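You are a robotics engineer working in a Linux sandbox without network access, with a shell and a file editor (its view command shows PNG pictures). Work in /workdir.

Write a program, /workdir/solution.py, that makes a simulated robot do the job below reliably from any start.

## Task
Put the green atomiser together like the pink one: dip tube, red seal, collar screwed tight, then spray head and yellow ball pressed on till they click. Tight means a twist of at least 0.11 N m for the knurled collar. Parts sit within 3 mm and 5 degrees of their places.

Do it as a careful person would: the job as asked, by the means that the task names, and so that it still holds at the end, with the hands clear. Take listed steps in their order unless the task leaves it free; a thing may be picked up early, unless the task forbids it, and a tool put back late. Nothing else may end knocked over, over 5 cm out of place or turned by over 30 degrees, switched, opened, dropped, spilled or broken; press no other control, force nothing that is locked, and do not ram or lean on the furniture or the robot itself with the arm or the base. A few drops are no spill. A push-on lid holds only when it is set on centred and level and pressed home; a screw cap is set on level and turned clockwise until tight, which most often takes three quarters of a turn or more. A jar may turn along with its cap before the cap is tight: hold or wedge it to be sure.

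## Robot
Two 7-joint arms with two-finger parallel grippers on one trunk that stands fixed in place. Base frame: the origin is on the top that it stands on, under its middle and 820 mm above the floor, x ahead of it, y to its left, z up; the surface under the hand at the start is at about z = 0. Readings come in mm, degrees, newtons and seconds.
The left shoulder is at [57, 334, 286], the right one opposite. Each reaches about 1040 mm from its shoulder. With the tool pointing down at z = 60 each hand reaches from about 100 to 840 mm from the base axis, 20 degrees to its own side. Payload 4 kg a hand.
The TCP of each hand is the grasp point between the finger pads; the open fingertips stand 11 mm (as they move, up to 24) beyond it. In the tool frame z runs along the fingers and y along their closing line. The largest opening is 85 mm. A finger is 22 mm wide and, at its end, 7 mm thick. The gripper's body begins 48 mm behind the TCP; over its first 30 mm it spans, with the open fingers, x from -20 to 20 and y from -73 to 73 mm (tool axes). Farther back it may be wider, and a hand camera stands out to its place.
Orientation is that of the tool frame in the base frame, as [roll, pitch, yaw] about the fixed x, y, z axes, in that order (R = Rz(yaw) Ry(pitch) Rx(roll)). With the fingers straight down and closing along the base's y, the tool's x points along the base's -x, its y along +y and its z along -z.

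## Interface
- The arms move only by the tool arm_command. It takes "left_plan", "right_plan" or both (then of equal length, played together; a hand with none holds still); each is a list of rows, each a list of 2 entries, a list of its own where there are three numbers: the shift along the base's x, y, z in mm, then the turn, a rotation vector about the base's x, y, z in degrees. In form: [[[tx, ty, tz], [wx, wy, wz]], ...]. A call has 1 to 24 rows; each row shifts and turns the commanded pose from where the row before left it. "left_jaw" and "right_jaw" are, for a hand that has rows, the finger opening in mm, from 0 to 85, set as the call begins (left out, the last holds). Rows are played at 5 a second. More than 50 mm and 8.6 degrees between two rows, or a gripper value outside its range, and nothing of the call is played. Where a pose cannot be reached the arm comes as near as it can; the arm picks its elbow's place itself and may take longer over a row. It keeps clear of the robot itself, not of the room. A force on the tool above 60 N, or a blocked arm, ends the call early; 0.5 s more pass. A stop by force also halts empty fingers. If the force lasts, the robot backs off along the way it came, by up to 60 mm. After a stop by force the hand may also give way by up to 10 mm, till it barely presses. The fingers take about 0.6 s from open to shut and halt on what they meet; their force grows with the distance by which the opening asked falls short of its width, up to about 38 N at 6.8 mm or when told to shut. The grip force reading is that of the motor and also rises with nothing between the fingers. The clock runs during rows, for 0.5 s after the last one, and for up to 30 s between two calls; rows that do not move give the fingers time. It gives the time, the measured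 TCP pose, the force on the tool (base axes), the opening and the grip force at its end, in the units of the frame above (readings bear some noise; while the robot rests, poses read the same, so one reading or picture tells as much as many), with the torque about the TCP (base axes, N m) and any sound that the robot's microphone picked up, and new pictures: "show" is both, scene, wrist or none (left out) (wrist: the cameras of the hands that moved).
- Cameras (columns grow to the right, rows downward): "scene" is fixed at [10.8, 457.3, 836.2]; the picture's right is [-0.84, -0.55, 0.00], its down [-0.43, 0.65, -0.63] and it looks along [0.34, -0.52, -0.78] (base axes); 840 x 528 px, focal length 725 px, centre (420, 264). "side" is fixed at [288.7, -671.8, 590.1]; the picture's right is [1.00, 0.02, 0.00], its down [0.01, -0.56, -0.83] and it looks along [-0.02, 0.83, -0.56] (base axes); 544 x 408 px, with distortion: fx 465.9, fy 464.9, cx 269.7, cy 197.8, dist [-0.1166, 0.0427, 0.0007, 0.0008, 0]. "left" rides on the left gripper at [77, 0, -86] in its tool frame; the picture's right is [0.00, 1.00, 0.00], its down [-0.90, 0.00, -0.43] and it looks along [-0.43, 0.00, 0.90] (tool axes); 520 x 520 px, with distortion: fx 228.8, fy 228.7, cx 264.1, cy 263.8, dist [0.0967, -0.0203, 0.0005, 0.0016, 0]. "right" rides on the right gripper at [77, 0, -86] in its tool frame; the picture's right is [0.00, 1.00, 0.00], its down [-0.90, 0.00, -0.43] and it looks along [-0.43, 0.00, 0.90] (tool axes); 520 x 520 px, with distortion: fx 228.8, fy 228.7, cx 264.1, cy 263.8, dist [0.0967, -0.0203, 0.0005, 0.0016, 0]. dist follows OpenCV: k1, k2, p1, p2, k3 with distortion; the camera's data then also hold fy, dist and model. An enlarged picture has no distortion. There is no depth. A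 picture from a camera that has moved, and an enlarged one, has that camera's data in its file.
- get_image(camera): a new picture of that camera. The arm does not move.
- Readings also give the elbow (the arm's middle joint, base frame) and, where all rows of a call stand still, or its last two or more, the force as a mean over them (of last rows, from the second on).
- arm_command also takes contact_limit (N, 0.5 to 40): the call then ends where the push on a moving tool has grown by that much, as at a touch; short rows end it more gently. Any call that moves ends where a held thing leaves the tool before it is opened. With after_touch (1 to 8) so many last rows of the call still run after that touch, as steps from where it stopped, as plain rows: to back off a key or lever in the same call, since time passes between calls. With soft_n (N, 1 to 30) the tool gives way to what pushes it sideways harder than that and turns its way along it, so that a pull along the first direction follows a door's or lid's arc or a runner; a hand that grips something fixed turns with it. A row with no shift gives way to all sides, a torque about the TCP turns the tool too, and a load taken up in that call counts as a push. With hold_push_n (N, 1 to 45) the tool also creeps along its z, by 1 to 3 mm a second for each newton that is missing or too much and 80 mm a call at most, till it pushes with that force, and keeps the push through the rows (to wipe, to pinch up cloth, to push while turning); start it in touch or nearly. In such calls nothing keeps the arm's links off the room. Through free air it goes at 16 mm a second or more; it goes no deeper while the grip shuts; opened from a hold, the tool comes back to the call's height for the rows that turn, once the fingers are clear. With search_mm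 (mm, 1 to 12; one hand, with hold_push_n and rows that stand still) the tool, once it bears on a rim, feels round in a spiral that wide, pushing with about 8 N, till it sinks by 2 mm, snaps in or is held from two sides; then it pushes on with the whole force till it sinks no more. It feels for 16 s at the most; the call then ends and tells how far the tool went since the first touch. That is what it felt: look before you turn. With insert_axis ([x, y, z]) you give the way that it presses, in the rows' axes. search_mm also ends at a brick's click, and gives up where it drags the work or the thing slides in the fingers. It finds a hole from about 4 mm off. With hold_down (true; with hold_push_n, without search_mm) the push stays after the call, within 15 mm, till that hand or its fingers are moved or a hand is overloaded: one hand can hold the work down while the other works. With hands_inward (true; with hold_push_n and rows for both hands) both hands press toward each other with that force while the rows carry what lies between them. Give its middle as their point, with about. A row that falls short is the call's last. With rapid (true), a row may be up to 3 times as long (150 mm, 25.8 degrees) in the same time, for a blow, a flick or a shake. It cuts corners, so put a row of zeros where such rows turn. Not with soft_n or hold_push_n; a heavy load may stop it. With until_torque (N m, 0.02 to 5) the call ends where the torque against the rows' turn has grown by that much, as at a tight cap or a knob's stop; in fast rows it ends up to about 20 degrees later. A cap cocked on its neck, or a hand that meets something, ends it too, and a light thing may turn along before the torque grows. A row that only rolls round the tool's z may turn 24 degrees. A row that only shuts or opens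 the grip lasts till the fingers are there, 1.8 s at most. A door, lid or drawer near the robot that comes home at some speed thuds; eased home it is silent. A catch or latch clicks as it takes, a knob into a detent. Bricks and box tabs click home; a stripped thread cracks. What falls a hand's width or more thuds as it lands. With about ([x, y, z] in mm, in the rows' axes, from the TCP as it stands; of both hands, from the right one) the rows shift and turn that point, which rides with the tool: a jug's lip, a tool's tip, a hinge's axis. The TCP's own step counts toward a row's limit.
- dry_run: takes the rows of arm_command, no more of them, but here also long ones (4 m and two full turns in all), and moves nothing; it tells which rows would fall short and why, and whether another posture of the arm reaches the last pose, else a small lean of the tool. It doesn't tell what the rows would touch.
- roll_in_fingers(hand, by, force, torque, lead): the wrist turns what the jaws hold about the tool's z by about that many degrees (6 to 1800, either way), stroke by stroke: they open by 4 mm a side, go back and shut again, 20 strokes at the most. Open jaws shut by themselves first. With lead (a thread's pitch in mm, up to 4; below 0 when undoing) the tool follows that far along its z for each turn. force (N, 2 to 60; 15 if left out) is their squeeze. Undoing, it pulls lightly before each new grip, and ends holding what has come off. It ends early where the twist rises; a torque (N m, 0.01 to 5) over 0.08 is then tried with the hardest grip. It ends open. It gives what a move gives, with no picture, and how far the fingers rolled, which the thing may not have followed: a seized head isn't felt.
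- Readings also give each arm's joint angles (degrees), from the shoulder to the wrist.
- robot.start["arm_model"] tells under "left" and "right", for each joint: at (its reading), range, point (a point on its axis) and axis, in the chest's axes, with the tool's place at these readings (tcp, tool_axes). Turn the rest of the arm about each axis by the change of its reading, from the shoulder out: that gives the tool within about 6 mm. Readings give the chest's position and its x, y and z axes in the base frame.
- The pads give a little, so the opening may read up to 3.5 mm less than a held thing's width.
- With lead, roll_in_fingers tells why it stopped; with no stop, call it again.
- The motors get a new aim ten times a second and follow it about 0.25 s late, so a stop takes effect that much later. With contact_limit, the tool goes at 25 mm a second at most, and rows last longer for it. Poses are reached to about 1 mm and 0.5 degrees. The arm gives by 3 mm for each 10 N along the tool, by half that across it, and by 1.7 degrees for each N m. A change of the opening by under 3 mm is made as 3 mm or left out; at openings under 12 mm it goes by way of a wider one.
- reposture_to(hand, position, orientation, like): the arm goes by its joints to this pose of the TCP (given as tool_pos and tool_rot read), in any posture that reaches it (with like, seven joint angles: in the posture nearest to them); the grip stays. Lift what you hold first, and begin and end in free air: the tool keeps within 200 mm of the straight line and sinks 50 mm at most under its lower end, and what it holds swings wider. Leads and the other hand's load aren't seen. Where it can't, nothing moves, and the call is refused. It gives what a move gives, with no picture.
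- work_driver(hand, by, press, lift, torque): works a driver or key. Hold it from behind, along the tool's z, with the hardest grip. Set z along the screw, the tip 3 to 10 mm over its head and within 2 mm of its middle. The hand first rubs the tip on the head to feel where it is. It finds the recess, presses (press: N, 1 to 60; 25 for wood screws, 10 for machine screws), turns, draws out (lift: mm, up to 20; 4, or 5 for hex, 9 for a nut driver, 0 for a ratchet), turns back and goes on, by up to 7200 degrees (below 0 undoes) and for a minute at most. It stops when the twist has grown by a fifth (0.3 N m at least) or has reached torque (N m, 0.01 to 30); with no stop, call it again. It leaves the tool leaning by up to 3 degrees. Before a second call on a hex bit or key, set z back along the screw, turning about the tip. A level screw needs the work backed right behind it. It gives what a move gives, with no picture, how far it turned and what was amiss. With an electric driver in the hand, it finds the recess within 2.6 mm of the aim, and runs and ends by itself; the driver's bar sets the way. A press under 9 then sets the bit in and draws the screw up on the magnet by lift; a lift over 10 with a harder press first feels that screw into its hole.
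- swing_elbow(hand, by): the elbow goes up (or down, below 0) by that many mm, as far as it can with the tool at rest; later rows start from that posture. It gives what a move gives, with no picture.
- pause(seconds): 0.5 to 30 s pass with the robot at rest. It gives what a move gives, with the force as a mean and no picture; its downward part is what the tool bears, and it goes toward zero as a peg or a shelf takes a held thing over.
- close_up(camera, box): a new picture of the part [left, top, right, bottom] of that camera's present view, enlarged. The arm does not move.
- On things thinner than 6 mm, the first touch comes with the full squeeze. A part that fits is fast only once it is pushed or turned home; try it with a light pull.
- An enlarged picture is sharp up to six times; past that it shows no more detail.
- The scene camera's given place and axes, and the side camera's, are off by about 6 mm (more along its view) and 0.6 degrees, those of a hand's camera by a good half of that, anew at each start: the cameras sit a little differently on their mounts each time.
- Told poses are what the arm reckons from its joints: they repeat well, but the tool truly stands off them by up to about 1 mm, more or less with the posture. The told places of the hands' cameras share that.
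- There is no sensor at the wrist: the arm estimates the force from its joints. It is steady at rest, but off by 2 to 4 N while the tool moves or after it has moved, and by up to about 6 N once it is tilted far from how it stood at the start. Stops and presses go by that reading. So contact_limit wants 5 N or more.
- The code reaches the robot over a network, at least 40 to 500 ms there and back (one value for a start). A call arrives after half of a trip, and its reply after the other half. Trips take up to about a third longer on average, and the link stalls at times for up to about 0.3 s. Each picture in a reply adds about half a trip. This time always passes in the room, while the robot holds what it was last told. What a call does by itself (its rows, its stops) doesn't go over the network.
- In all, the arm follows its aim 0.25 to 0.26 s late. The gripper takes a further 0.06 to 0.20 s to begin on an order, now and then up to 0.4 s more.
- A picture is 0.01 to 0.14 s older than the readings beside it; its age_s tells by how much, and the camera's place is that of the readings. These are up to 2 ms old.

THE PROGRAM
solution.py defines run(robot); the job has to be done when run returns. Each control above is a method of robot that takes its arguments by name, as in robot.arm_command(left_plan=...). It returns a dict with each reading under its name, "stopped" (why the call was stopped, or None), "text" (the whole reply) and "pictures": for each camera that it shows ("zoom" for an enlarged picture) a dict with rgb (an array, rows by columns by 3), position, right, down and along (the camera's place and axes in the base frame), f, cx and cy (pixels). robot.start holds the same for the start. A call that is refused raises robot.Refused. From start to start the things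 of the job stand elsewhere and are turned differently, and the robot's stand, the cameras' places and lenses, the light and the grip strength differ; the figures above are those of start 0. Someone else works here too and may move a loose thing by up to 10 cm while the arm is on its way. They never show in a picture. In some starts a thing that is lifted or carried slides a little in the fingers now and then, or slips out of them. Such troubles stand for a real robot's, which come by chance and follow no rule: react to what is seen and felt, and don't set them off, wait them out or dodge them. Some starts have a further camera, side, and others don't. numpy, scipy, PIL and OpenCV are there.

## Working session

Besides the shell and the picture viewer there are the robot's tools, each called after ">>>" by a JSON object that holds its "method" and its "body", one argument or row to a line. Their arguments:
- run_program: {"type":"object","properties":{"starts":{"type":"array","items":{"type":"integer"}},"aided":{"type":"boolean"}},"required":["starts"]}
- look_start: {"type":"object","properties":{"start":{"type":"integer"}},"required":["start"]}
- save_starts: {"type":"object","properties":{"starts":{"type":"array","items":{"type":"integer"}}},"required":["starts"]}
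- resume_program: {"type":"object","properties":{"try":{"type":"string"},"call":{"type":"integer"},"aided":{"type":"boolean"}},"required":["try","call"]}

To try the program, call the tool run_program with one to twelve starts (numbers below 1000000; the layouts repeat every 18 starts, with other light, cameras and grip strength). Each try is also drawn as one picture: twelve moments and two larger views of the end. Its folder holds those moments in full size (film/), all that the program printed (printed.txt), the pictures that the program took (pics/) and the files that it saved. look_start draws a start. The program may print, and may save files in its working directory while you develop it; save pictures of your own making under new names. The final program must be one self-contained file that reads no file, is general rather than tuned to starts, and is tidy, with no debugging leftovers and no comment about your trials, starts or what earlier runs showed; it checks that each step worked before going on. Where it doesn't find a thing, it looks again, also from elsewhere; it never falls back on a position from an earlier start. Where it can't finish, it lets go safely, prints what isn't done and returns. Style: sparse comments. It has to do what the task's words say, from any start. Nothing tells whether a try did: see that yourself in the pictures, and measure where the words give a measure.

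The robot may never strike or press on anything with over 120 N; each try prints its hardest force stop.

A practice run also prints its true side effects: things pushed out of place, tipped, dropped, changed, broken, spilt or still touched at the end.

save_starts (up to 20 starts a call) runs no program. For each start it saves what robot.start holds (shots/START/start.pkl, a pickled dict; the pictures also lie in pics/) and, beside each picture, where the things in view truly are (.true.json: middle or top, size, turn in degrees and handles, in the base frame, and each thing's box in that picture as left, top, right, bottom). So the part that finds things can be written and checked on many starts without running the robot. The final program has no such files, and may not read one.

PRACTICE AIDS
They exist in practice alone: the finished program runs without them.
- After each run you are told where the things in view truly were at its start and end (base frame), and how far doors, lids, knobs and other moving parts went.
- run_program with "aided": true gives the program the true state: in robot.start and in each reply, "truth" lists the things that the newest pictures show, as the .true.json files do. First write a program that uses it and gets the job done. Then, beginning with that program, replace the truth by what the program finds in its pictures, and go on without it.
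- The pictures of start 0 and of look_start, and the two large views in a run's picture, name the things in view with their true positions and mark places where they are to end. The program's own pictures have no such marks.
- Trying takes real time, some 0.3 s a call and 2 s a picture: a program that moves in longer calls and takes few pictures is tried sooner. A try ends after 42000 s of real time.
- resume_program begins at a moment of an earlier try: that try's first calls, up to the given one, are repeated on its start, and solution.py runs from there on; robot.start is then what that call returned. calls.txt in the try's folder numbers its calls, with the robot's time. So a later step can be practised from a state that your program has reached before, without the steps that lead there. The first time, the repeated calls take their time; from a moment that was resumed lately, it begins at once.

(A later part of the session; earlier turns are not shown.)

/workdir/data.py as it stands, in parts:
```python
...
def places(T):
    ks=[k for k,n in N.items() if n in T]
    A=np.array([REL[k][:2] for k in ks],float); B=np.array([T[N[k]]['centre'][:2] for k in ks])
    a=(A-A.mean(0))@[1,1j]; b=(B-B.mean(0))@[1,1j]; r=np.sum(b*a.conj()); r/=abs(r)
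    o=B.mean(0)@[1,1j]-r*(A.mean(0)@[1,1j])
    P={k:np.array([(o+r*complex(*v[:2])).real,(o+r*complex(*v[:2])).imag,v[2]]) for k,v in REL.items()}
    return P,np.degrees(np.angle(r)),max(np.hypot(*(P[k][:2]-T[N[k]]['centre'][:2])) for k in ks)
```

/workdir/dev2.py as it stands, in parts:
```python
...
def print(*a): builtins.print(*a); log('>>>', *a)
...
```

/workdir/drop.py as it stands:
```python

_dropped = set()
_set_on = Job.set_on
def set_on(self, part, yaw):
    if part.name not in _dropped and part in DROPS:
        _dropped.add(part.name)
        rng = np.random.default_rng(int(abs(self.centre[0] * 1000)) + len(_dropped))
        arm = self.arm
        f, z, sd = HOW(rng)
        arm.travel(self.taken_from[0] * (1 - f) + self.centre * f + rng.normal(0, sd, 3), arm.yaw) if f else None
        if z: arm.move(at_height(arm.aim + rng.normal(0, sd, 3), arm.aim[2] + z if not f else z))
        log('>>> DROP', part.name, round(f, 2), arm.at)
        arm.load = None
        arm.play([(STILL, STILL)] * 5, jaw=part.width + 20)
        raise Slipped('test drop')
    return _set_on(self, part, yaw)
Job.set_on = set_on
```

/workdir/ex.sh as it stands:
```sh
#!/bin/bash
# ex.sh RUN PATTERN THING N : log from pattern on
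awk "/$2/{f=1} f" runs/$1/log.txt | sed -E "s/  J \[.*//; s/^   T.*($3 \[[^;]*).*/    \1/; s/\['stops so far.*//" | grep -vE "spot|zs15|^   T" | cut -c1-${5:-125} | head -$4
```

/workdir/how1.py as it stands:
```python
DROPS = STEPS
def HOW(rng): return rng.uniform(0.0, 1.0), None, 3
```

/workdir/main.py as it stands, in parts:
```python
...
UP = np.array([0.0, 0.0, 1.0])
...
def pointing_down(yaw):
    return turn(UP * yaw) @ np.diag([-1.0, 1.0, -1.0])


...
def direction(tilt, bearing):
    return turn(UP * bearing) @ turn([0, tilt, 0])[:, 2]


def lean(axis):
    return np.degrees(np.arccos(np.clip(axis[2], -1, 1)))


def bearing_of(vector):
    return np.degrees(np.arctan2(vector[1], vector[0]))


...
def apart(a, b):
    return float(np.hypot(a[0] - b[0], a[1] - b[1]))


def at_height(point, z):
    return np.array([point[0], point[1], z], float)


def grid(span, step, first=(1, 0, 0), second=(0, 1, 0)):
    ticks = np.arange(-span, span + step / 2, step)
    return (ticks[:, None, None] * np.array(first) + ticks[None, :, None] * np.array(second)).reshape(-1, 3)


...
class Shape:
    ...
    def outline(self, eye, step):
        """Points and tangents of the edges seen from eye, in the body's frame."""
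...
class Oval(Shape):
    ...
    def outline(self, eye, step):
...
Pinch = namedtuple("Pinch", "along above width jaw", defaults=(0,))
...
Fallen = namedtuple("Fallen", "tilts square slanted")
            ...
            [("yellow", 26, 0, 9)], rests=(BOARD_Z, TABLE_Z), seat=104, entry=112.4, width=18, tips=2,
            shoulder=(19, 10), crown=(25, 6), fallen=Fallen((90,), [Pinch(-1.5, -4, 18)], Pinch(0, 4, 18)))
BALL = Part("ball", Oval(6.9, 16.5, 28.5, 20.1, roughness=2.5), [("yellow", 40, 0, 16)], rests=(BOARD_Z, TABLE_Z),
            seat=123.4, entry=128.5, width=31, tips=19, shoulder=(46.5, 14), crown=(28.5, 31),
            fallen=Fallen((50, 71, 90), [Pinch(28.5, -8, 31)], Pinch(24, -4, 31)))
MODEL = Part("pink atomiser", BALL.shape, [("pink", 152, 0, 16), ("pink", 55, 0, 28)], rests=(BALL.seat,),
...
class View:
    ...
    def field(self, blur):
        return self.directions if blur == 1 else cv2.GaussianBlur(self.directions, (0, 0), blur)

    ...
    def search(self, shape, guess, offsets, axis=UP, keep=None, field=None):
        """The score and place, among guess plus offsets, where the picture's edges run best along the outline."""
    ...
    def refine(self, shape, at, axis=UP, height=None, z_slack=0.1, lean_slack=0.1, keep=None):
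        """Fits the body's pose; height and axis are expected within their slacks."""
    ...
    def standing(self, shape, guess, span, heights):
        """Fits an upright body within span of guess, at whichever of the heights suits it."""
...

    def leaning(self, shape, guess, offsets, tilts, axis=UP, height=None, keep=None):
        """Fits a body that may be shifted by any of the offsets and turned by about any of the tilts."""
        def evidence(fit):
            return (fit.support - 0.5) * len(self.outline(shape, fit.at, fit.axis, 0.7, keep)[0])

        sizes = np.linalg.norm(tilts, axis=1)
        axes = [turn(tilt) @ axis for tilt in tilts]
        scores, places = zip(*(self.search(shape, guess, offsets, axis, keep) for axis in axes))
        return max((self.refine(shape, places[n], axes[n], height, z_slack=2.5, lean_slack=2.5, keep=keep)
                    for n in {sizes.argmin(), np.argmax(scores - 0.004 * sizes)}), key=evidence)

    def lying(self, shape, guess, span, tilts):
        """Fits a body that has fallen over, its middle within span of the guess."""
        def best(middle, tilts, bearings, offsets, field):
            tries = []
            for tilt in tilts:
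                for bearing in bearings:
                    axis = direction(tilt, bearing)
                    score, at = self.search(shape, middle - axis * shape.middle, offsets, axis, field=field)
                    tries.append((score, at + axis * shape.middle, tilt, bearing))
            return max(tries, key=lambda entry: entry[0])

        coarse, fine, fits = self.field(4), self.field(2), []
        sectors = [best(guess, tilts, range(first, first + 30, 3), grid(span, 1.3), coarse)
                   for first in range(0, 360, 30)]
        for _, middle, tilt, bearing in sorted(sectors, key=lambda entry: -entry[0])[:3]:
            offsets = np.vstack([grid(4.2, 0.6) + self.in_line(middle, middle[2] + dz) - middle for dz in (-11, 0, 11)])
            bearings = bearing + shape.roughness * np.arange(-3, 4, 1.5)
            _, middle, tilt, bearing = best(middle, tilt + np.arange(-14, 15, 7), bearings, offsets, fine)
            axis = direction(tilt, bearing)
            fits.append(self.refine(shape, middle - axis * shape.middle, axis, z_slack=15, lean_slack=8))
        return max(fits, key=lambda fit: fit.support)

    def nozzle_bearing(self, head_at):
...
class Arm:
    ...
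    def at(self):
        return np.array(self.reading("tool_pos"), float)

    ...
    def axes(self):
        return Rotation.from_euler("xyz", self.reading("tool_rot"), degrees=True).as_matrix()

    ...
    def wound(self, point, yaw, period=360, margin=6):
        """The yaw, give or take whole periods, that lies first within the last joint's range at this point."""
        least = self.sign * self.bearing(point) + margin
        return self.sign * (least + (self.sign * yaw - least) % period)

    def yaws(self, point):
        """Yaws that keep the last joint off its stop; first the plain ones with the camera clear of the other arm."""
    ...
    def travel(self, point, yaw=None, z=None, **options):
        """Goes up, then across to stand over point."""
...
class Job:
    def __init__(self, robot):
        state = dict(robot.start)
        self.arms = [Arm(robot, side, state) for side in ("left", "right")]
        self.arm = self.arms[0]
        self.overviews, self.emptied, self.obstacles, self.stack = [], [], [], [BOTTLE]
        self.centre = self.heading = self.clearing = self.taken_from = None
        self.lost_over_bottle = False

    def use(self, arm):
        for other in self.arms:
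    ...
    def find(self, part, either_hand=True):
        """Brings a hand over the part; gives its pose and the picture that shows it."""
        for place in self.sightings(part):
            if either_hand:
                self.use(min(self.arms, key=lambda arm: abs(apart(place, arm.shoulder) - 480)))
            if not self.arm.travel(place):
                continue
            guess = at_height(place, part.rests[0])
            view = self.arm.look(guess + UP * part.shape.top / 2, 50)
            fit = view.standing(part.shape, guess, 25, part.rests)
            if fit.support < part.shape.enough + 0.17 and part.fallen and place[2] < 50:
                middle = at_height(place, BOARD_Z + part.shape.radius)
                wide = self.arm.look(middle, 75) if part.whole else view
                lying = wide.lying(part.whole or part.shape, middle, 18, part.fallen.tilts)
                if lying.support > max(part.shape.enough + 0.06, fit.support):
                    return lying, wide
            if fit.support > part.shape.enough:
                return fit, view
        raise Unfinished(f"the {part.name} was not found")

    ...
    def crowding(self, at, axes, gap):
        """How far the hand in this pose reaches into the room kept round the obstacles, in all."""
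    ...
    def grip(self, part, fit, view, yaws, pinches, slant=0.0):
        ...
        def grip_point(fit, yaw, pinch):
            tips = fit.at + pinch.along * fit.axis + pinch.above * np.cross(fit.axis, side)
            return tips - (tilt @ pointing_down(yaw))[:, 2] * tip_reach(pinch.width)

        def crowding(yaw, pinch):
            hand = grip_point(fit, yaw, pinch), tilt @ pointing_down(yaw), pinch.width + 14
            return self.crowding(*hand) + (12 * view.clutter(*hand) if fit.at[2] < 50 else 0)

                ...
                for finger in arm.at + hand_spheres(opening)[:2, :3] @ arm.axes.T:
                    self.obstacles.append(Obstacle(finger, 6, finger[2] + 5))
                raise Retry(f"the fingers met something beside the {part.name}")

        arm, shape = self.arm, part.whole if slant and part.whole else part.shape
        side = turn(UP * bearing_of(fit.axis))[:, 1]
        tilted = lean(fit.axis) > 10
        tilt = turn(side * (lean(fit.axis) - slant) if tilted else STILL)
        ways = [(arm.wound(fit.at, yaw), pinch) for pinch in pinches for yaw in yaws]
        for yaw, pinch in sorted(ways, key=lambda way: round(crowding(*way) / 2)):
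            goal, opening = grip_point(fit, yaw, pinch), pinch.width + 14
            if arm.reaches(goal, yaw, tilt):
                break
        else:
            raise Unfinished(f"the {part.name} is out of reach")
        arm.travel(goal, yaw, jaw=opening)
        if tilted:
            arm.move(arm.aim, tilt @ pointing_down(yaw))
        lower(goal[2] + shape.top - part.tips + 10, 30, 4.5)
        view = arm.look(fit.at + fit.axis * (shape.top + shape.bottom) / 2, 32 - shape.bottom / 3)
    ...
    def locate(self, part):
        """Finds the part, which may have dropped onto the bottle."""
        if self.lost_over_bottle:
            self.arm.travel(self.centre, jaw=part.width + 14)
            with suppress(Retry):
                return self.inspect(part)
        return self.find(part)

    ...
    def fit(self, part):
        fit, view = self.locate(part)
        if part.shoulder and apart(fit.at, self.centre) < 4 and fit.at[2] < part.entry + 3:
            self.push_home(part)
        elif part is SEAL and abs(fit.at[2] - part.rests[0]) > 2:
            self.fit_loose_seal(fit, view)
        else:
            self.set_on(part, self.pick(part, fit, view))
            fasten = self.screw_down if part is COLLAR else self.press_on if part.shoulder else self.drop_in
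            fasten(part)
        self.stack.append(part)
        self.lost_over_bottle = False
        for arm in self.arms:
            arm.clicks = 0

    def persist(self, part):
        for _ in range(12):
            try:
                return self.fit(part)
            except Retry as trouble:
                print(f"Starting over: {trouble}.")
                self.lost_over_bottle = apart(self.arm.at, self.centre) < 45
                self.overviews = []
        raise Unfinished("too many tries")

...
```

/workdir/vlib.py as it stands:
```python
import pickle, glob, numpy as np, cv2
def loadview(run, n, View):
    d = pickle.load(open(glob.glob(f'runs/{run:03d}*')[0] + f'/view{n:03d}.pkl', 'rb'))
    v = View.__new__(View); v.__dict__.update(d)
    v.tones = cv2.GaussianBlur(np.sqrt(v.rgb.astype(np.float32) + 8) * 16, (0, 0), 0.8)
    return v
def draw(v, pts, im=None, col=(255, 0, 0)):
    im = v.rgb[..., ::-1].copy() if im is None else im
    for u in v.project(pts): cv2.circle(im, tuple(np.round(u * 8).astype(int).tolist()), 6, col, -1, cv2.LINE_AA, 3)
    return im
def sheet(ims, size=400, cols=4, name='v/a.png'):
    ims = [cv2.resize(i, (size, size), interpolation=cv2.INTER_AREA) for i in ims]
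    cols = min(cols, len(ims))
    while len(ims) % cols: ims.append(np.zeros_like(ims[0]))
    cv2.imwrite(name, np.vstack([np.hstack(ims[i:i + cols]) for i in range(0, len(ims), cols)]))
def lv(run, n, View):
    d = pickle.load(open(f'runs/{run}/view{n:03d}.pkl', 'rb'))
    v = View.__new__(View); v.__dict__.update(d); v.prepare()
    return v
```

```bash
cd /workdir && cat > t40.py <<'E'
from main import *
from vlib import *
v=lv('043_start1',75,View); w=lv('043_start1',76,View)
ims=[]
f=v.lying(BALL.shape,np.array([282,121,28.5]),18,BALL.fallen.tilts); print(f,lean(f.axis))
ims+=[v.rgb[...,::-1],draw(v,v.outline(BALL.shape,f.at,f.axis,1)[0]),cv2.imread('runs/043_start1/fit076.jpg')]
sheet(ims,520,3)
E
python3 t40.py; grep -h "LYING\|^   T" runs/043_start[134]/log.txt | grep -B1 "LYING" | sed -E 's/^   T.*(e ball \[[^;]*).*/\1/' | grep -v "^--" | paste - - | grep -v "36\] y-8. t0" | cut -c1-130
```

```text
Fit(at=array([261.09228078, 121.69479395,  11.72159633]), axis=array([0.83683362, 0.00398214, 0.54744282]), support=0.892551600933075) 56.808244187335916
e ball [191, -138, 15] y-104 t90	   LYING v65 [312.86 -38.23   5.55] tilt 58 b5 sup 0.35
e ball [191, -138, 15] y-104 t90	   LYING v66 [ 213.72 -139.12    3.14] tilt 43 b178 sup 0.85
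e ball [191, -138, 15] y-104 t90	   LYING v70 [351.02  -4.04  16.51] tilt 90 b-62 sup 0.34
e ball [191, -138, 15] y-104 t90	   LYING v71 [ 213.7  -139.75    2.96] tilt 43 b175 sup 0.85
e ball [281, 121, 27] y-91 t90	   LYING v75 [261.05 121.69  11.81] tilt 57 b0 sup 0.89
e ball [281, 121, 27] y-91 t90	   LYING v79 [261.03 121.75  12.17] tilt 58 b-0 sup 0.89
e ball [281, 121, 27] y-91 t90	   LYING v83 [262.21 121.42  10.79] tilt 51 b0 sup 0.87
e ball [281, 121, 27] y-91 t90	   LYING v87 [261.19 121.55  11.66] tilt 57 b0 sup 0.89
e ball [281, 121, 27] y-91 t90	   LYING v91 [261.16 121.62  11.46] tilt 57 b0 sup 0.89
e ball [281, 121, 27] y-91 t90	   LYING v95 [260.84 121.37  11.95] tilt 57 b0 sup 0.89
e ball [281, 121, 27] y-91 t90	   LYING v99 [261.17 121.54  11.83] tilt 57 b0 sup 0.90
e ball [281, 121, 27] y-91 t90	   LYING v103 [303.8  120.03  13.57] tilt 43 b174 sup 0.88
e ball [281, 121, 27] y-91 t90	   LYING v107 [261.03 121.28  11.95] tilt 57 b1 sup 0.89
e ball [207, -167, 15] y92 t89	   LYING v73 [ 229.84 -163.66    4.13] tilt 43 b-174 sup 0.83
e ball [207, -167, 15] y92 t89	   LYING v74 [340.39 -61.3    7.87] tilt 43 b-134 sup 0.27
e ball [207, -167, 15] y92 t89	   LYING v75 [ 429.08 -205.5    -5.54] tilt 41 b-155 sup 0.46
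e ball [207, -167, 15] y92 t89	   LYING v76 [320.22 -35.69   3.18] tilt 65 b69 sup 0.41
e ball [207, -167, 15] y92 t89	   LYING v80 [ 186.89 -168.05    1.38] tilt 58 b4 sup 0.89
e ball [277, 88, 27] y-87 t90	   LYING v84 [301.47  89.37  26.27] tilt 86 b-177 sup 0.99
e ball [293, 77, 27] y11 t71	   LYING v88 [304.9   57.59  18.96] tilt 70 b122 sup 0.99
e ball [271, 90, 28] y96 t90	   LYING v92 [295.7   92.6   27.02] tilt 89 b-174 sup 0.99
e ball [175, -153, 14] y-65 t71	   LYING v70 [ 153.26 -147.13    4.97] tilt 65 b-17 sup 0.99
e ball [249, 89, 27] y97 t90	   LYING v74 [272.71  91.82  26.86] tilt 89 b-174 sup 0.99
```

View /workdir/v/a.png

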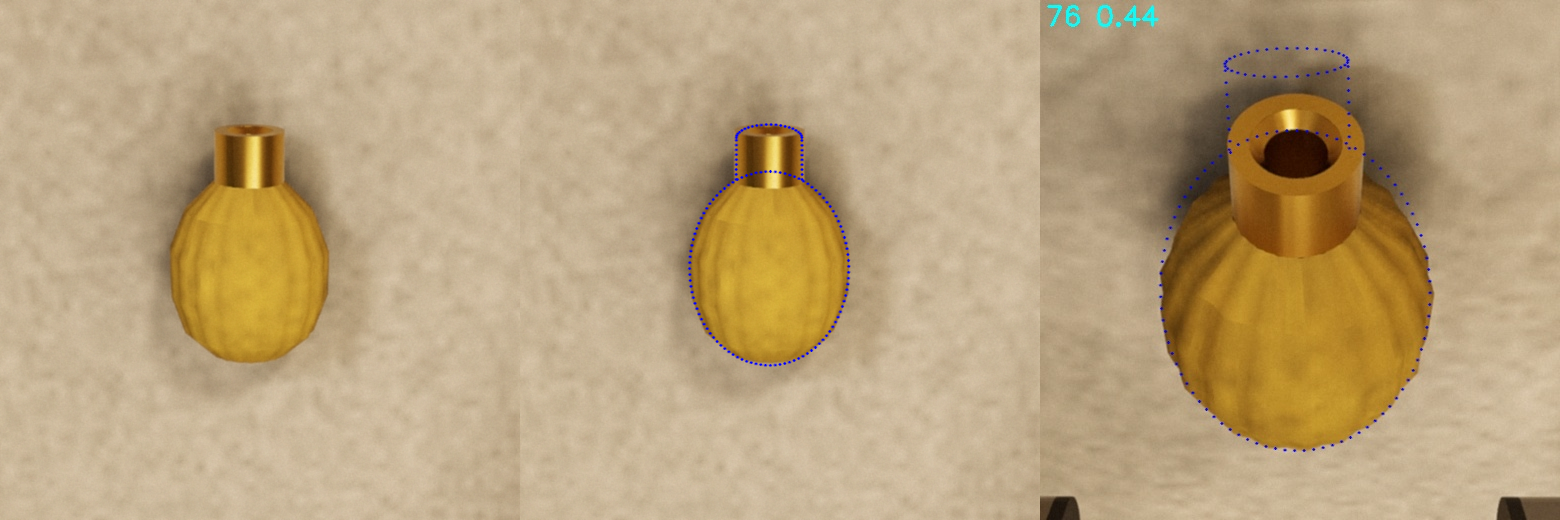

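```bash
cd /workdir && python3 - <<'E'
s=open('main.py').read()
def rep(a,b):
    global s
    assert s.count(a)==1,(s.count(a),a)
    s=s.replace(a,b)
rep('''        sectors = [best(guess, tilts, range(first, first + 30, 3), grid(span, 1.3), coarse)
                   for first in range(0, 360, 30)]
        for _, middle, tilt, bearing in sorted(sectors, key=lambda entry: -entry[0])[:3]:
''','''        likely = []
        for tilt in tilts:
            sectors = [best(guess, [tilt], range(first, first + 30, 3), grid(span, 1.3), coarse)
                       for first in range(0, 360, 30)]
            likely += sorted(sectors, key=lambda entry: -entry[0])[:3]
        for _, middle, tilt, bearing in likely:
''')
rep('''            shoulder=(19, 10), crown=(25, 6), fallen=Fallen((90,), [Pinch(-1.5, -4, 18)], Pinch(0, 4, 18)))''',
'''            shoulder=(19, 10), crown=(25, 6),
            fallen=Fallen((90,), [Pinch(-1.5, -6, 18), Pinch(31.5, -6, 6)], Pinch(-2, 2.5, 18)))''')
rep("fallen=Fallen((50, 71, 90),","fallen=Fallen((68, 90),")
rep('''        def crowding(yaw, pinch):
            hand = grip_point(fit, yaw, pinch), tilt @ pointing_down(yaw), pinch.width + 14
''','''        def crowding(yaw, pinch, opening):
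            hand = grip_point(fit, yaw, pinch), tilt @ pointing_down(yaw), opening
''')
rep('''        ways = [(arm.wound(fit.at, yaw), pinch) for pinch in pinches for yaw in yaws]
        for yaw, pinch in sorted(ways, key=lambda way: round(crowding(*way) / 2)):
            goal, opening = grip_point(fit, yaw, pinch), pinch.width + 14
''','''        ways = [(arm.wound(fit.at, yaw), pinch, pinch.width + spare)
                for pinch in pinches for spare in (14, 7) for yaw in yaws]
        for yaw, pinch, opening in sorted(ways, key=lambda way: round(crowding(*way) / 2)):
            goal = grip_point(fit, yaw, pinch)
''')
open('main.py','w').write(s)
E
cat t_ly.py | head -30; cat > t41.py <<'E'
import time,re
from main import *
from vlib import *
for run,n,c in (('043_start1',66,(191,-138)),('043_start1',75,(281,121)),('043_start1',103,(281,121)),('043_start3',73,(207,-167)),('043_start3',80,(207,-167)),('043_start3',84,(277,88)),('043_start3',88,(293,77)),('043_start4',70,(175,-153)),('043_start3',75,(425,-205))):
    v=lv(run,n,View); t=time.time()
    f=v.lying(BALL.shape,at_height(v.point,28.5),18,BALL.fallen.tilts); s=v.standing(BALL.shape,at_height(v.point,12),25,BALL.rests)
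    print(run,n,c,(f.at+f.axis*24.3).round(1),round(lean(f.axis)),round(bearing_of(f.axis)),round(f.support,2),'standing',round(s.support,2),round(time.time()-t,1))
E
python3 t41.py
```

```text
import json,cv2,numpy as np,sys,time
from main import *
from vlib import *
from multiprocessing import Pool
np.set_printoptions(precision=1,suppress=True)
cv2.setNumThreads(1)
def one(a):
    s,p=a; p={'t':TUBE,'h':HEAD,'b':BALL}[p]
    d=f'025_start{s}'; r=json.load(open('runs/'+d+'/rec.json'))['parts'][p.name]
    v=lv(d,r['view'],View); sh=p.whole or p.shape
    c=np.array(r['centre'],float); t=time.time()
    f=v.lying(sh,v.in_line(c,22)+[3,-2,0],21 if p is TUBE else 18,p.fallen.tilts)
    st=v.standing(p.shape,at_height(c,p.rests[0]),25,p.rests)
    print(s,p.name,'true',c,r['tilt'],r['yaw'],'fit',f.at+f.axis*(sh.top+sh.bottom)/2,f'{lean(f.axis):.0f} b{np.degrees(np.arctan2(f.axis[1],f.axis[0])):.0f} sup {f.support:.2f} stand {st.support:.2f} {time.time()-t:.1f}s',flush=True)
    im=draw(v,v.outline(sh,f.at,f.axis,1.2)[0]); u=v.project(f.at+f.axis*(sh.top+sh.bottom)/2).astype(int); h=190 if p is TUBE else 130
    return cv2.getRectSubPix(im,(2*h,2*h),tuple(u.astype(float)))
with Pool(2) as P: ims=P.map(one,[(s,p) for p in 'thb' for s in (0,1,3,4,6,7)])
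sheet(ims,270,6)
043_start1 66 (191, -138) [ 191.8 -137.1   12.8] 76 -15 0.92 standing 0.7 3.1
043_start1 75 (281, 121) [281.3 121.8  25.5] 54 0 0.89 standing 0.71 3.1
043_start1 103 (281, 121) [281.2 121.7  25.4] 54 1 0.88 standing 0.68 3.1
043_start3 73 (207, -167) [ 207.1 -166.2   15.8] 83 4 0.91 standing 0.59 3.2
043_start3 80 (207, -167) [ 207.4 -166.6   14.6] 56 4 0.89 standing 0.58 3.1
043_start3 84 (277, 88) [277.2  88.   28.2] 85 -177 0.99 standing 0.55 3.1
043_start3 88 (293, 77) [293.2  77.   26. ] 71 121 0.99 standing 0.54 3.0
043_start4 70 (175, -153) [ 174.2 -153.7   15.5] 63 -17 0.99 standing 0.49 3.1
043_start3 75 (425, -205) [ 412.2 -211.    13.2] 82 -27 0.49 standing 0.45 3.0
```

```bash
cd /workdir && cat > t42.py <<'E'
from main import *
from vlib import *
ims=[]
for run,n,c,b in (('043_start1',75,(285.5,121.7,27),0),('043_start3',80,(211.5,-166.3,15),4)):
  v=lv(run,n,View)
  for tilt in (55,68,76,83,90,97):
    ax=direction(tilt,b); sc,at=v.search(BALL.shape,np.array(c)-ax*28.5,grid(4,.4),ax,field=v.field(2))
    f=v.refine(BALL.shape,at,ax,z_slack=15,lean_slack=8)
    print(n,tilt,round(sc,2),f.at.round(1),round(lean(f.axis)),round(f.support,2),len(v.outline(BALL.shape,f.at,f.axis,.7)[0]))
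    if tilt in(55,90): ims.append(draw(v,v.outline(BALL.shape,f.at,f.axis,1)[0])[110:410,110:410])
sheet(ims,400,4)
E
python3 t42.py
```

```text
75 55 0.6 [261.4 121.7  11.4] 55 0.89 205
75 68 0.58 [258.9 121.8  15.5] 70 0.89 207
75 76 0.58 [257.9 121.9  18.6] 76 0.9 209
75 83 0.56 [256.9 121.9  22.3] 81 0.92 239
75 90 0.56 [256.9 122.   26.6] 90 0.92 239
75 97 0.47 [256.8 122.   27.6] 91 0.92 239
80 55 0.58 [ 187.2 -168.1    1. ] 57 0.89 205
80 68 0.6 [ 184.9 -168.2    5.2] 70 0.89 207
80 76 0.6 [ 184.  -168.2    8.1] 75 0.89 209
80 83 0.56 [ 183.  -168.1   12.3] 83 0.91 239
80 90 0.55 [ 183.1 -168.1   15. ] 89 0.91 239
80 97 0.49 [ 183.  -168.1   15.8] 90 0.91 239
```

View /workdir/v/a.png

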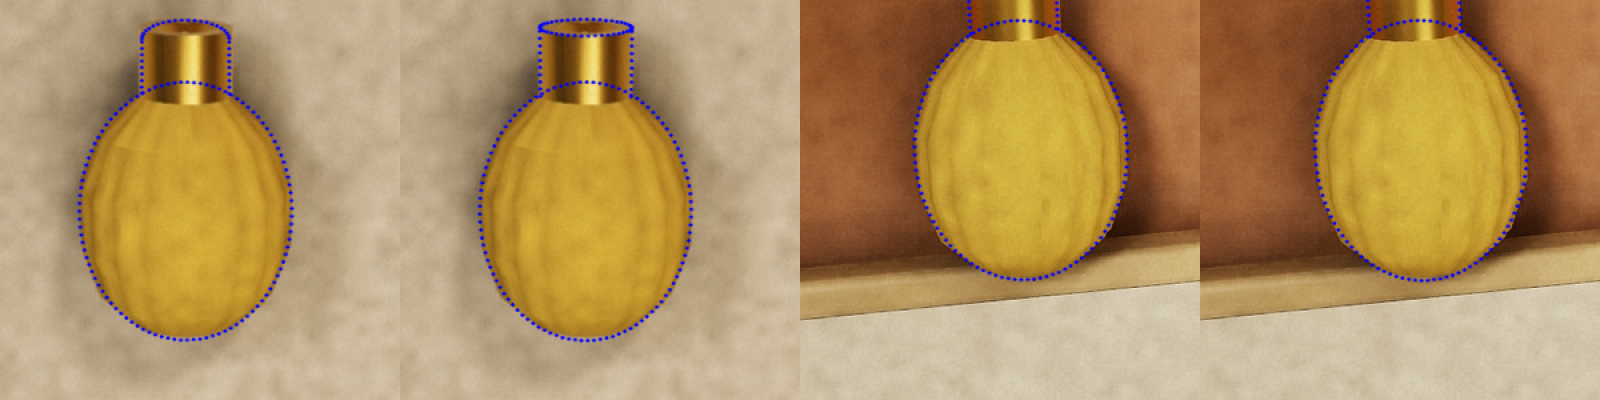

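```bash
cd /workdir && python3 - <<'E'
s=open('main.py').read()
def rep(a,b):
    global s
    assert s.count(a)==1,(s.count(a),a)
    s=s.replace(a,b)
rep('''    def leaning(self, shape, guess, offsets, tilts, axis=UP, height=None, keep=None):
        """Fits a body that may be shifted by any of the offsets and turned by about any of the tilts."""
        def evidence(fit):
            return (fit.support - 0.5) * len(self.outline(shape, fit.at, fit.axis, 0.7, keep)[0])

''','''    def likeliest(self, shape, fits, keep=None):
        return max(fits, key=lambda fit: (fit.support - 0.5) * len(self.outline(shape, fit.at, fit.axis, 0.7, keep)[0]))

    def leaning(self, shape, guess, offsets, tilts, axis=UP, height=None, keep=None):
        """Fits a body that may be shifted by any of the offsets and turned by about any of the tilts."""
''')
rep('''        return max((self.refine(shape, places[n], axes[n], height, z_slack=2.5, lean_slack=2.5, keep=keep)
                    for n in {sizes.argmin(), np.argmax(scores - 0.004 * sizes)}), key=evidence)
''','''        fits = [self.refine(shape, places[n], axes[n], height, z_slack=2.5, lean_slack=2.5, keep=keep)
                for n in {sizes.argmin(), np.argmax(scores - 0.004 * sizes)}]
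        return self.likeliest(shape, fits, keep)
''')
rep('''            _, middle, tilt, bearing = best(middle, tilt + np.arange(-14, 15, 7), bearings, offsets, fine)
            axis = direction(tilt, bearing)
            fits.append(self.refine(shape, middle - axis * shape.middle, axis, z_slack=15, lean_slack=8))
        return max(fits, key=lambda fit: fit.support)
''','''            for near in ([tilt], tilt + np.array([-14, -7, 7, 14])):
                _, place, *angles = best(middle, near, bearings, offsets, fine)
                axis = direction(*angles)
                fits.append(self.refine(shape, place - axis * shape.middle, axis, z_slack=15, lean_slack=8))
        return self.likeliest(shape, fits)
''')
rep("fallen=Fallen((68, 90),","fallen=Fallen((50, 71, 90),")
rep('''            if not self.arm.travel(place):
                continue
            guess =''','''            if not self.arm.travel(place, self.arm.yaws(place)[5 * (self.setbacks % 3)]):
                continue
            guess =''')
rep('''        self.lost_over_bottle = False

    def use''','''        self.setbacks = 0

    def use''')
rep('''        if self.lost_over_bottle:
''','''        if self.setbacks and apart(self.arm.at, self.centre) < 45:
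''')
rep('''        self.stack.append(part)
        self.lost_over_bottle = False
        for arm in self.arms:
            arm.clicks = 0

    def persist(self, part):
        for _ in range(12):
''','''        self.stack.append(part)

    def persist(self, part):
        self.setbacks = 0
        for arm in self.arms:
            arm.clicks = 0
        while self.setbacks < 15:
''')
rep('''                self.lost_over_bottle = apart(self.arm.at, self.centre) < 45
''','''                self.setbacks += 1
''')
open('main.py','w').write(s)
E
python3 t41.py; python3 t_ly.py 2>&1 | cut -c1-150; ./ex.sh 043_start3 "DROP seal" "k seal" 42 130; ./ex.sh 043_start5 "DROP collar" "collar" 24 130
```

```text
043_start1 66 (191, -138) [ 191.6 -137.2   14.6] 90 -14 0.91 standing 0.7 4.7
043_start1 75 (281, 121) [281.2 121.8  26.7] 90 0 0.92 standing 0.71 4.8
043_start1 103 (281, 121) [281.1 121.7  26.5] 90 0 0.92 standing 0.68 4.7
043_start3 73 (207, -167) [ 207.1 -166.2   15.8] 83 4 0.91 standing 0.59 4.4
043_start3 80 (207, -167) [ 207.3 -166.6   15.6] 89 4 0.91 standing 0.58 4.7
043_start3 84 (277, 88) [277.4  88.   27.8] 87 -177 0.99 standing 0.55 4.7
043_start3 88 (293, 77) [293.3  77.   25.7] 72 121 0.99 standing 0.54 4.8
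043_start4 70 (175, -153) [ 174.3 -153.7   15.2] 65 -17 0.99 standing 0.49 4.7
043_start3 75 (425, -205) [ 412.2 -211.    13.2] 82 -27 0.49 standing 0.45 4.6
0 dip tube true [320.  97.  19.] 82 -119.0 fit [320.2  96.8  18.6] 82 b149 sup 0.77 stand 0.12 10.6s
4 dip tube true [266. 106.  19.] 82 -83.0 fit [265.9 106.   18.2] 82 b-179 sup 0.78 stand 0.21 10.6s
6 dip tube true [331. 131.  19.] 82 -29.0 fit [330.9 131.4  18.7] 83 b-85 sup 0.81 stand 0.10 10.1s
1 dip tube true [391. 123.  30.] 133 -98.0 fit [392.1 123.4  28.3] 135 b-1 sup 0.65 stand 0.24 10.2s
7 dip tube true [390. 101.  56.] 0 -102.0 fit [417.6  63.4  16.3] 91 b78 sup 0.52 stand 0.78 10.1s
3 dip tube true [300. 110.  25.] 103 -88.0 fit [300.6 110.   24.6] 103 b-175 sup 0.78 stand 0.20 10.3s
0 spray head true [ 312. -162.   19.] 90 85.0 fit [ 312.2 -159.3   19.9] 90 b-5 sup 0.84 stand 0.31 1.9s
4 spray head true [ 318. -117.   19.] 90 83.0 fit [ 318.7 -113.6   20.2] 90 b-8 sup 0.86 stand 0.34 2.0s
1 spray head true [351. -89.  19.] 90 69.0 fit [349.7 -92.2  20.4] 90 b-21 sup 0.73 stand 0.33 1.9s
6 spray head true [341. -92.  19.] 90 -169.0 fit [337.7 -93.   19.1] 92 b100 sup 0.85 stand 0.28 2.0s
3 spray head true [ 353. -106.   19.] 90 99.0 fit [ 353.9 -110.1   21. ] 90 b9 sup 0.88 stand 0.34 2.0s
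7 spray head true [ 298. -163.   25.] 90 -92.0 fit [ 298.8 -162.5   20.5] 90 b-2 sup 0.88 stand 0.49 2.0s
0 ball true [145. -98.  14.] 71 100.0 fit [146.  -98.8   9.2] 75 b52 sup 1.00 stand 0.51 4.9s
4 ball true [ 162. -178.   14.] 71 21.0 fit [ 161.8 -178.2   13.9] 65 b-28 sup 0.96 stand 0.50 5.0s
1 ball true [ 149. -136.   15.] 71 52.0 fit [ 149.3 -136.1   13.6] 70 b-60 sup 0.97 stand 0.51 4.8s
6 ball true [178. -85.  21.] 46 -64.0 fit [177.8 -84.8  21.3] 46 b-14 sup 1.00 stand 0.62 4.9s
3 ball true [ 203. -149.   14.] 71 -48.0 fit [ 204.  -148.2   14. ] 70 b1 sup 0.96 stand 0.51 4.9s
7 ball true [ 206. -229.   27.] 90 -81.0 fit [ 206.  -228.    25.7] 94 b-171 sup 0.97 stand 0.66 4.9s
>>> DROP seal 0.98 [318.9 -21.4 215. ]
#73 122s r  {'jaw': 39.7} [319.0, -21.8, 213.9] y-0 F [-3, 3, 0] gap 40.0   
>>> Starting over: test drop.
#74 123s r  {'jaw': 33.7} [320.9, -34.2, 214.7] y-0 F [-2, 2, 0] gap 34.1   
#75 125s r   [320.4, -34.5, 147.4] y-0 F [0, 2, -1] gap 34.1   
    k seal [303, 30, 14] y105 t180
   fit v21 seal [321.75 -35.24  84.54] tool [-1.46 -0.62 62.86] lean [-0.4 -0.2] sup 0.42 zs2.5
   fit v21 seal [321.41 -35.22  85.18] tool [-1.13 -0.61 62.22] lean [-0.1 -0.2] sup 0.39 zs2.5
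#77 136s r   [320.9, -34.4, 214.3] y-0 F [0, 1, 0] gap 34.1   
#78 137s r  {'jaw': 85.0} [329.5, 150.6, 268.8] y-0 F [0, 2, 2] gap 85.3   
    k seal [303, 30, 14] y105 t180
#80 140s r  {'jaw': 85.0} [328.6, -100.4, 268.9] y-0 F [0, -1, 1] gap 85.3   
    k seal [303, 30, 14] y105 t180
#82 142s r   [300.8, 35.5, 214.8] y-0 F [-1, 2, 2] gap 85.3   
    k seal [303, 30, 14] y105 t180
   fit v24 seal [303.71  29.55  12.  ] tool [ -3.29  -6.28 202.78] lean [-0. -0.] sup 0.89 zs0
   dry -290 0 True
#85 146s r   [299.4, 35.1, 214.9] y-200 F [1, 2, 1] gap 85.3   
#86 150s r  {'jaw': 33.7} [302.6, 29.8, 213.6] y-290 F [1, 2, -1] gap 33.5   
#87 157s r  {'cl': 7} [302.5, 29.6, 49.4] y-290 F [1, 1, 2] gap 33.5   
    k seal [321, 43, 14] y105 t180
   fit v25 seal [308.49  28.11  12.  ] tool [-0.55 -6.07 37.41] lean [-0. -0.] sup 0.05 zs0
>>> Starting over: the seal is no longer where it was.
#89 159s r   [302.3, 30.1, 214.8] y-290 F [-1, 2, 0] gap 34.1   
#90 162s r   [302.5, 30.3, 214.4] y-90 F [1, 1, 2] gap 34.1   
#91 165s r  {'jaw': 85.0} [329.3, 149.5, 269.2] y-0 F [0, 3, -2] gap 85.3   
    k seal [321, 43, 14] y105 t180
#93 168s r  {'jaw': 85.0} [328.5, -100.6, 269.5] y-1 F [-1, 0, 0] gap 85.3   
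    k seal [321, 43, 14] y105 t180
#95 170s r   [317.2, 46.2, 215.0] y-1 F [1, 3, 1] gap 85.3   
    k seal [321, 43, 14] y105 t180
   fit v28 seal [320.9   42.97  12.  ] tool [ -3.73  -3.19 203.  ] lean [-0. -0.] sup 0.90 zs0
   dry -30 0 True
#98 173s r  {'jaw': 33.7} [319.2, 42.8, 213.9] y-30 F [-2, 2, 0] gap 34.3   
#99 180s r  {'cl': 7} [319.2, 43.1, 48.9] y-30 F [0, 3, 1] gap 34.3   
    k seal [321, 43, 14] y105 t180
   fit v29 seal [320.85  42.94  12.  ] tool [-1.57  0.88 36.89] lean [-0.  0.] sup 0.73 zs0
#101 182s r   [320.6, 43.4, 49.2] y-30 F [0, 3, 1] gap 34.3   
#102 183s r   [320.7, 42.4, 49.2] y-30 F [0, 3, 2] gap 34.3   
#103 184s r   [320.7, 42.4, 49.2] y-30 F [-1, 1, 1] gap 34.3   
#104 185s r   [320.6, 42.5, 49.5] y-30 F [-1, 2, 1] gap 34.3   
#105 186s r   [320.6, 42.6, 49.2] y-30 F [0, 3, 1] gap 34.3   
>>> DROP collar 0.31 [201.8 146.2 213.8]
#135 249s r  {'jaw': 50.0} [202.0, 146.4, 213.3] y30 F [2, 1, 0] gap 50.0  ['heard: thud'] 
>>> Starting over: test drop.
#136 251s r  {'jaw': 85.0} [330.6, 149.5, 268.8] y0 F [0, 0, -1] gap 85.3   
    collar [203, 146, 21] y-96 t0
#138 254s r  {'jaw': 85.0} [330.0, -100.9, 268.4] y-0 F [0, 0, 2] gap 85.3   
    collar [203, 146, 21] y-96 t0
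#140 257s r   [202.4, 147.0, 212.7] y-0 F [1, 0, 1] gap 85.3   
    collar [203, 146, 21] y-96 t0
   fit v31 collar [202.45 146.19  12.  ] tool [ -0.75  -0.45 200.7 ] lean [-0. -0.] sup 0.93 zs0
== pick collar
   dry 0 0 True
#143 261s r  {'jaw': 44.0} [202.6, 146.5, 212.9] y-0 F [1, 0, 1] gap 43.5   
#144 268s r  {'cl': 7} [202.7, 146.1, 62.8] y-0 F [2, 1, 1] gap 43.5   
    collar [172, 81, 21] y-97 t0
   fit v32 collar [198.95 141.41  12.  ] tool [ 3.48 -4.61 50.83] lean [-0.  0.] sup 0.00 zs0
>>> Starting over: the collar is no longer where it was.
#146 270s r   [202.9, 146.1, 213.9] y-0 F [0, 2, 0] gap 43.5   
#147 272s r  {'jaw': 85.0} [331.0, 149.8, 268.8] y0 F [0, -1, 0] gap 85.3   
    collar [172, 81, 21] y-97 t0
#149 275s r  {'jaw': 85.0} [330.4, -100.5, 269.3] y0 F [0, 1, -1] gap 85.3   
    collar [172, 81, 21] y-97 t0
#151 278s r   [170.6, 82.8, 213.1] y0 F [0, 0, -1] gap 85.3   
    collar [172, 81, 21] y-97 t0
```

```bash
cd /workdir && cat main.py dev2.py drop.py how1.py > solution.py; python3 -c "import main"; awk 'length>120' main.py | head; rm -f runs/0[012]*/view*.pkl.bak
```

```text
(no output)
```

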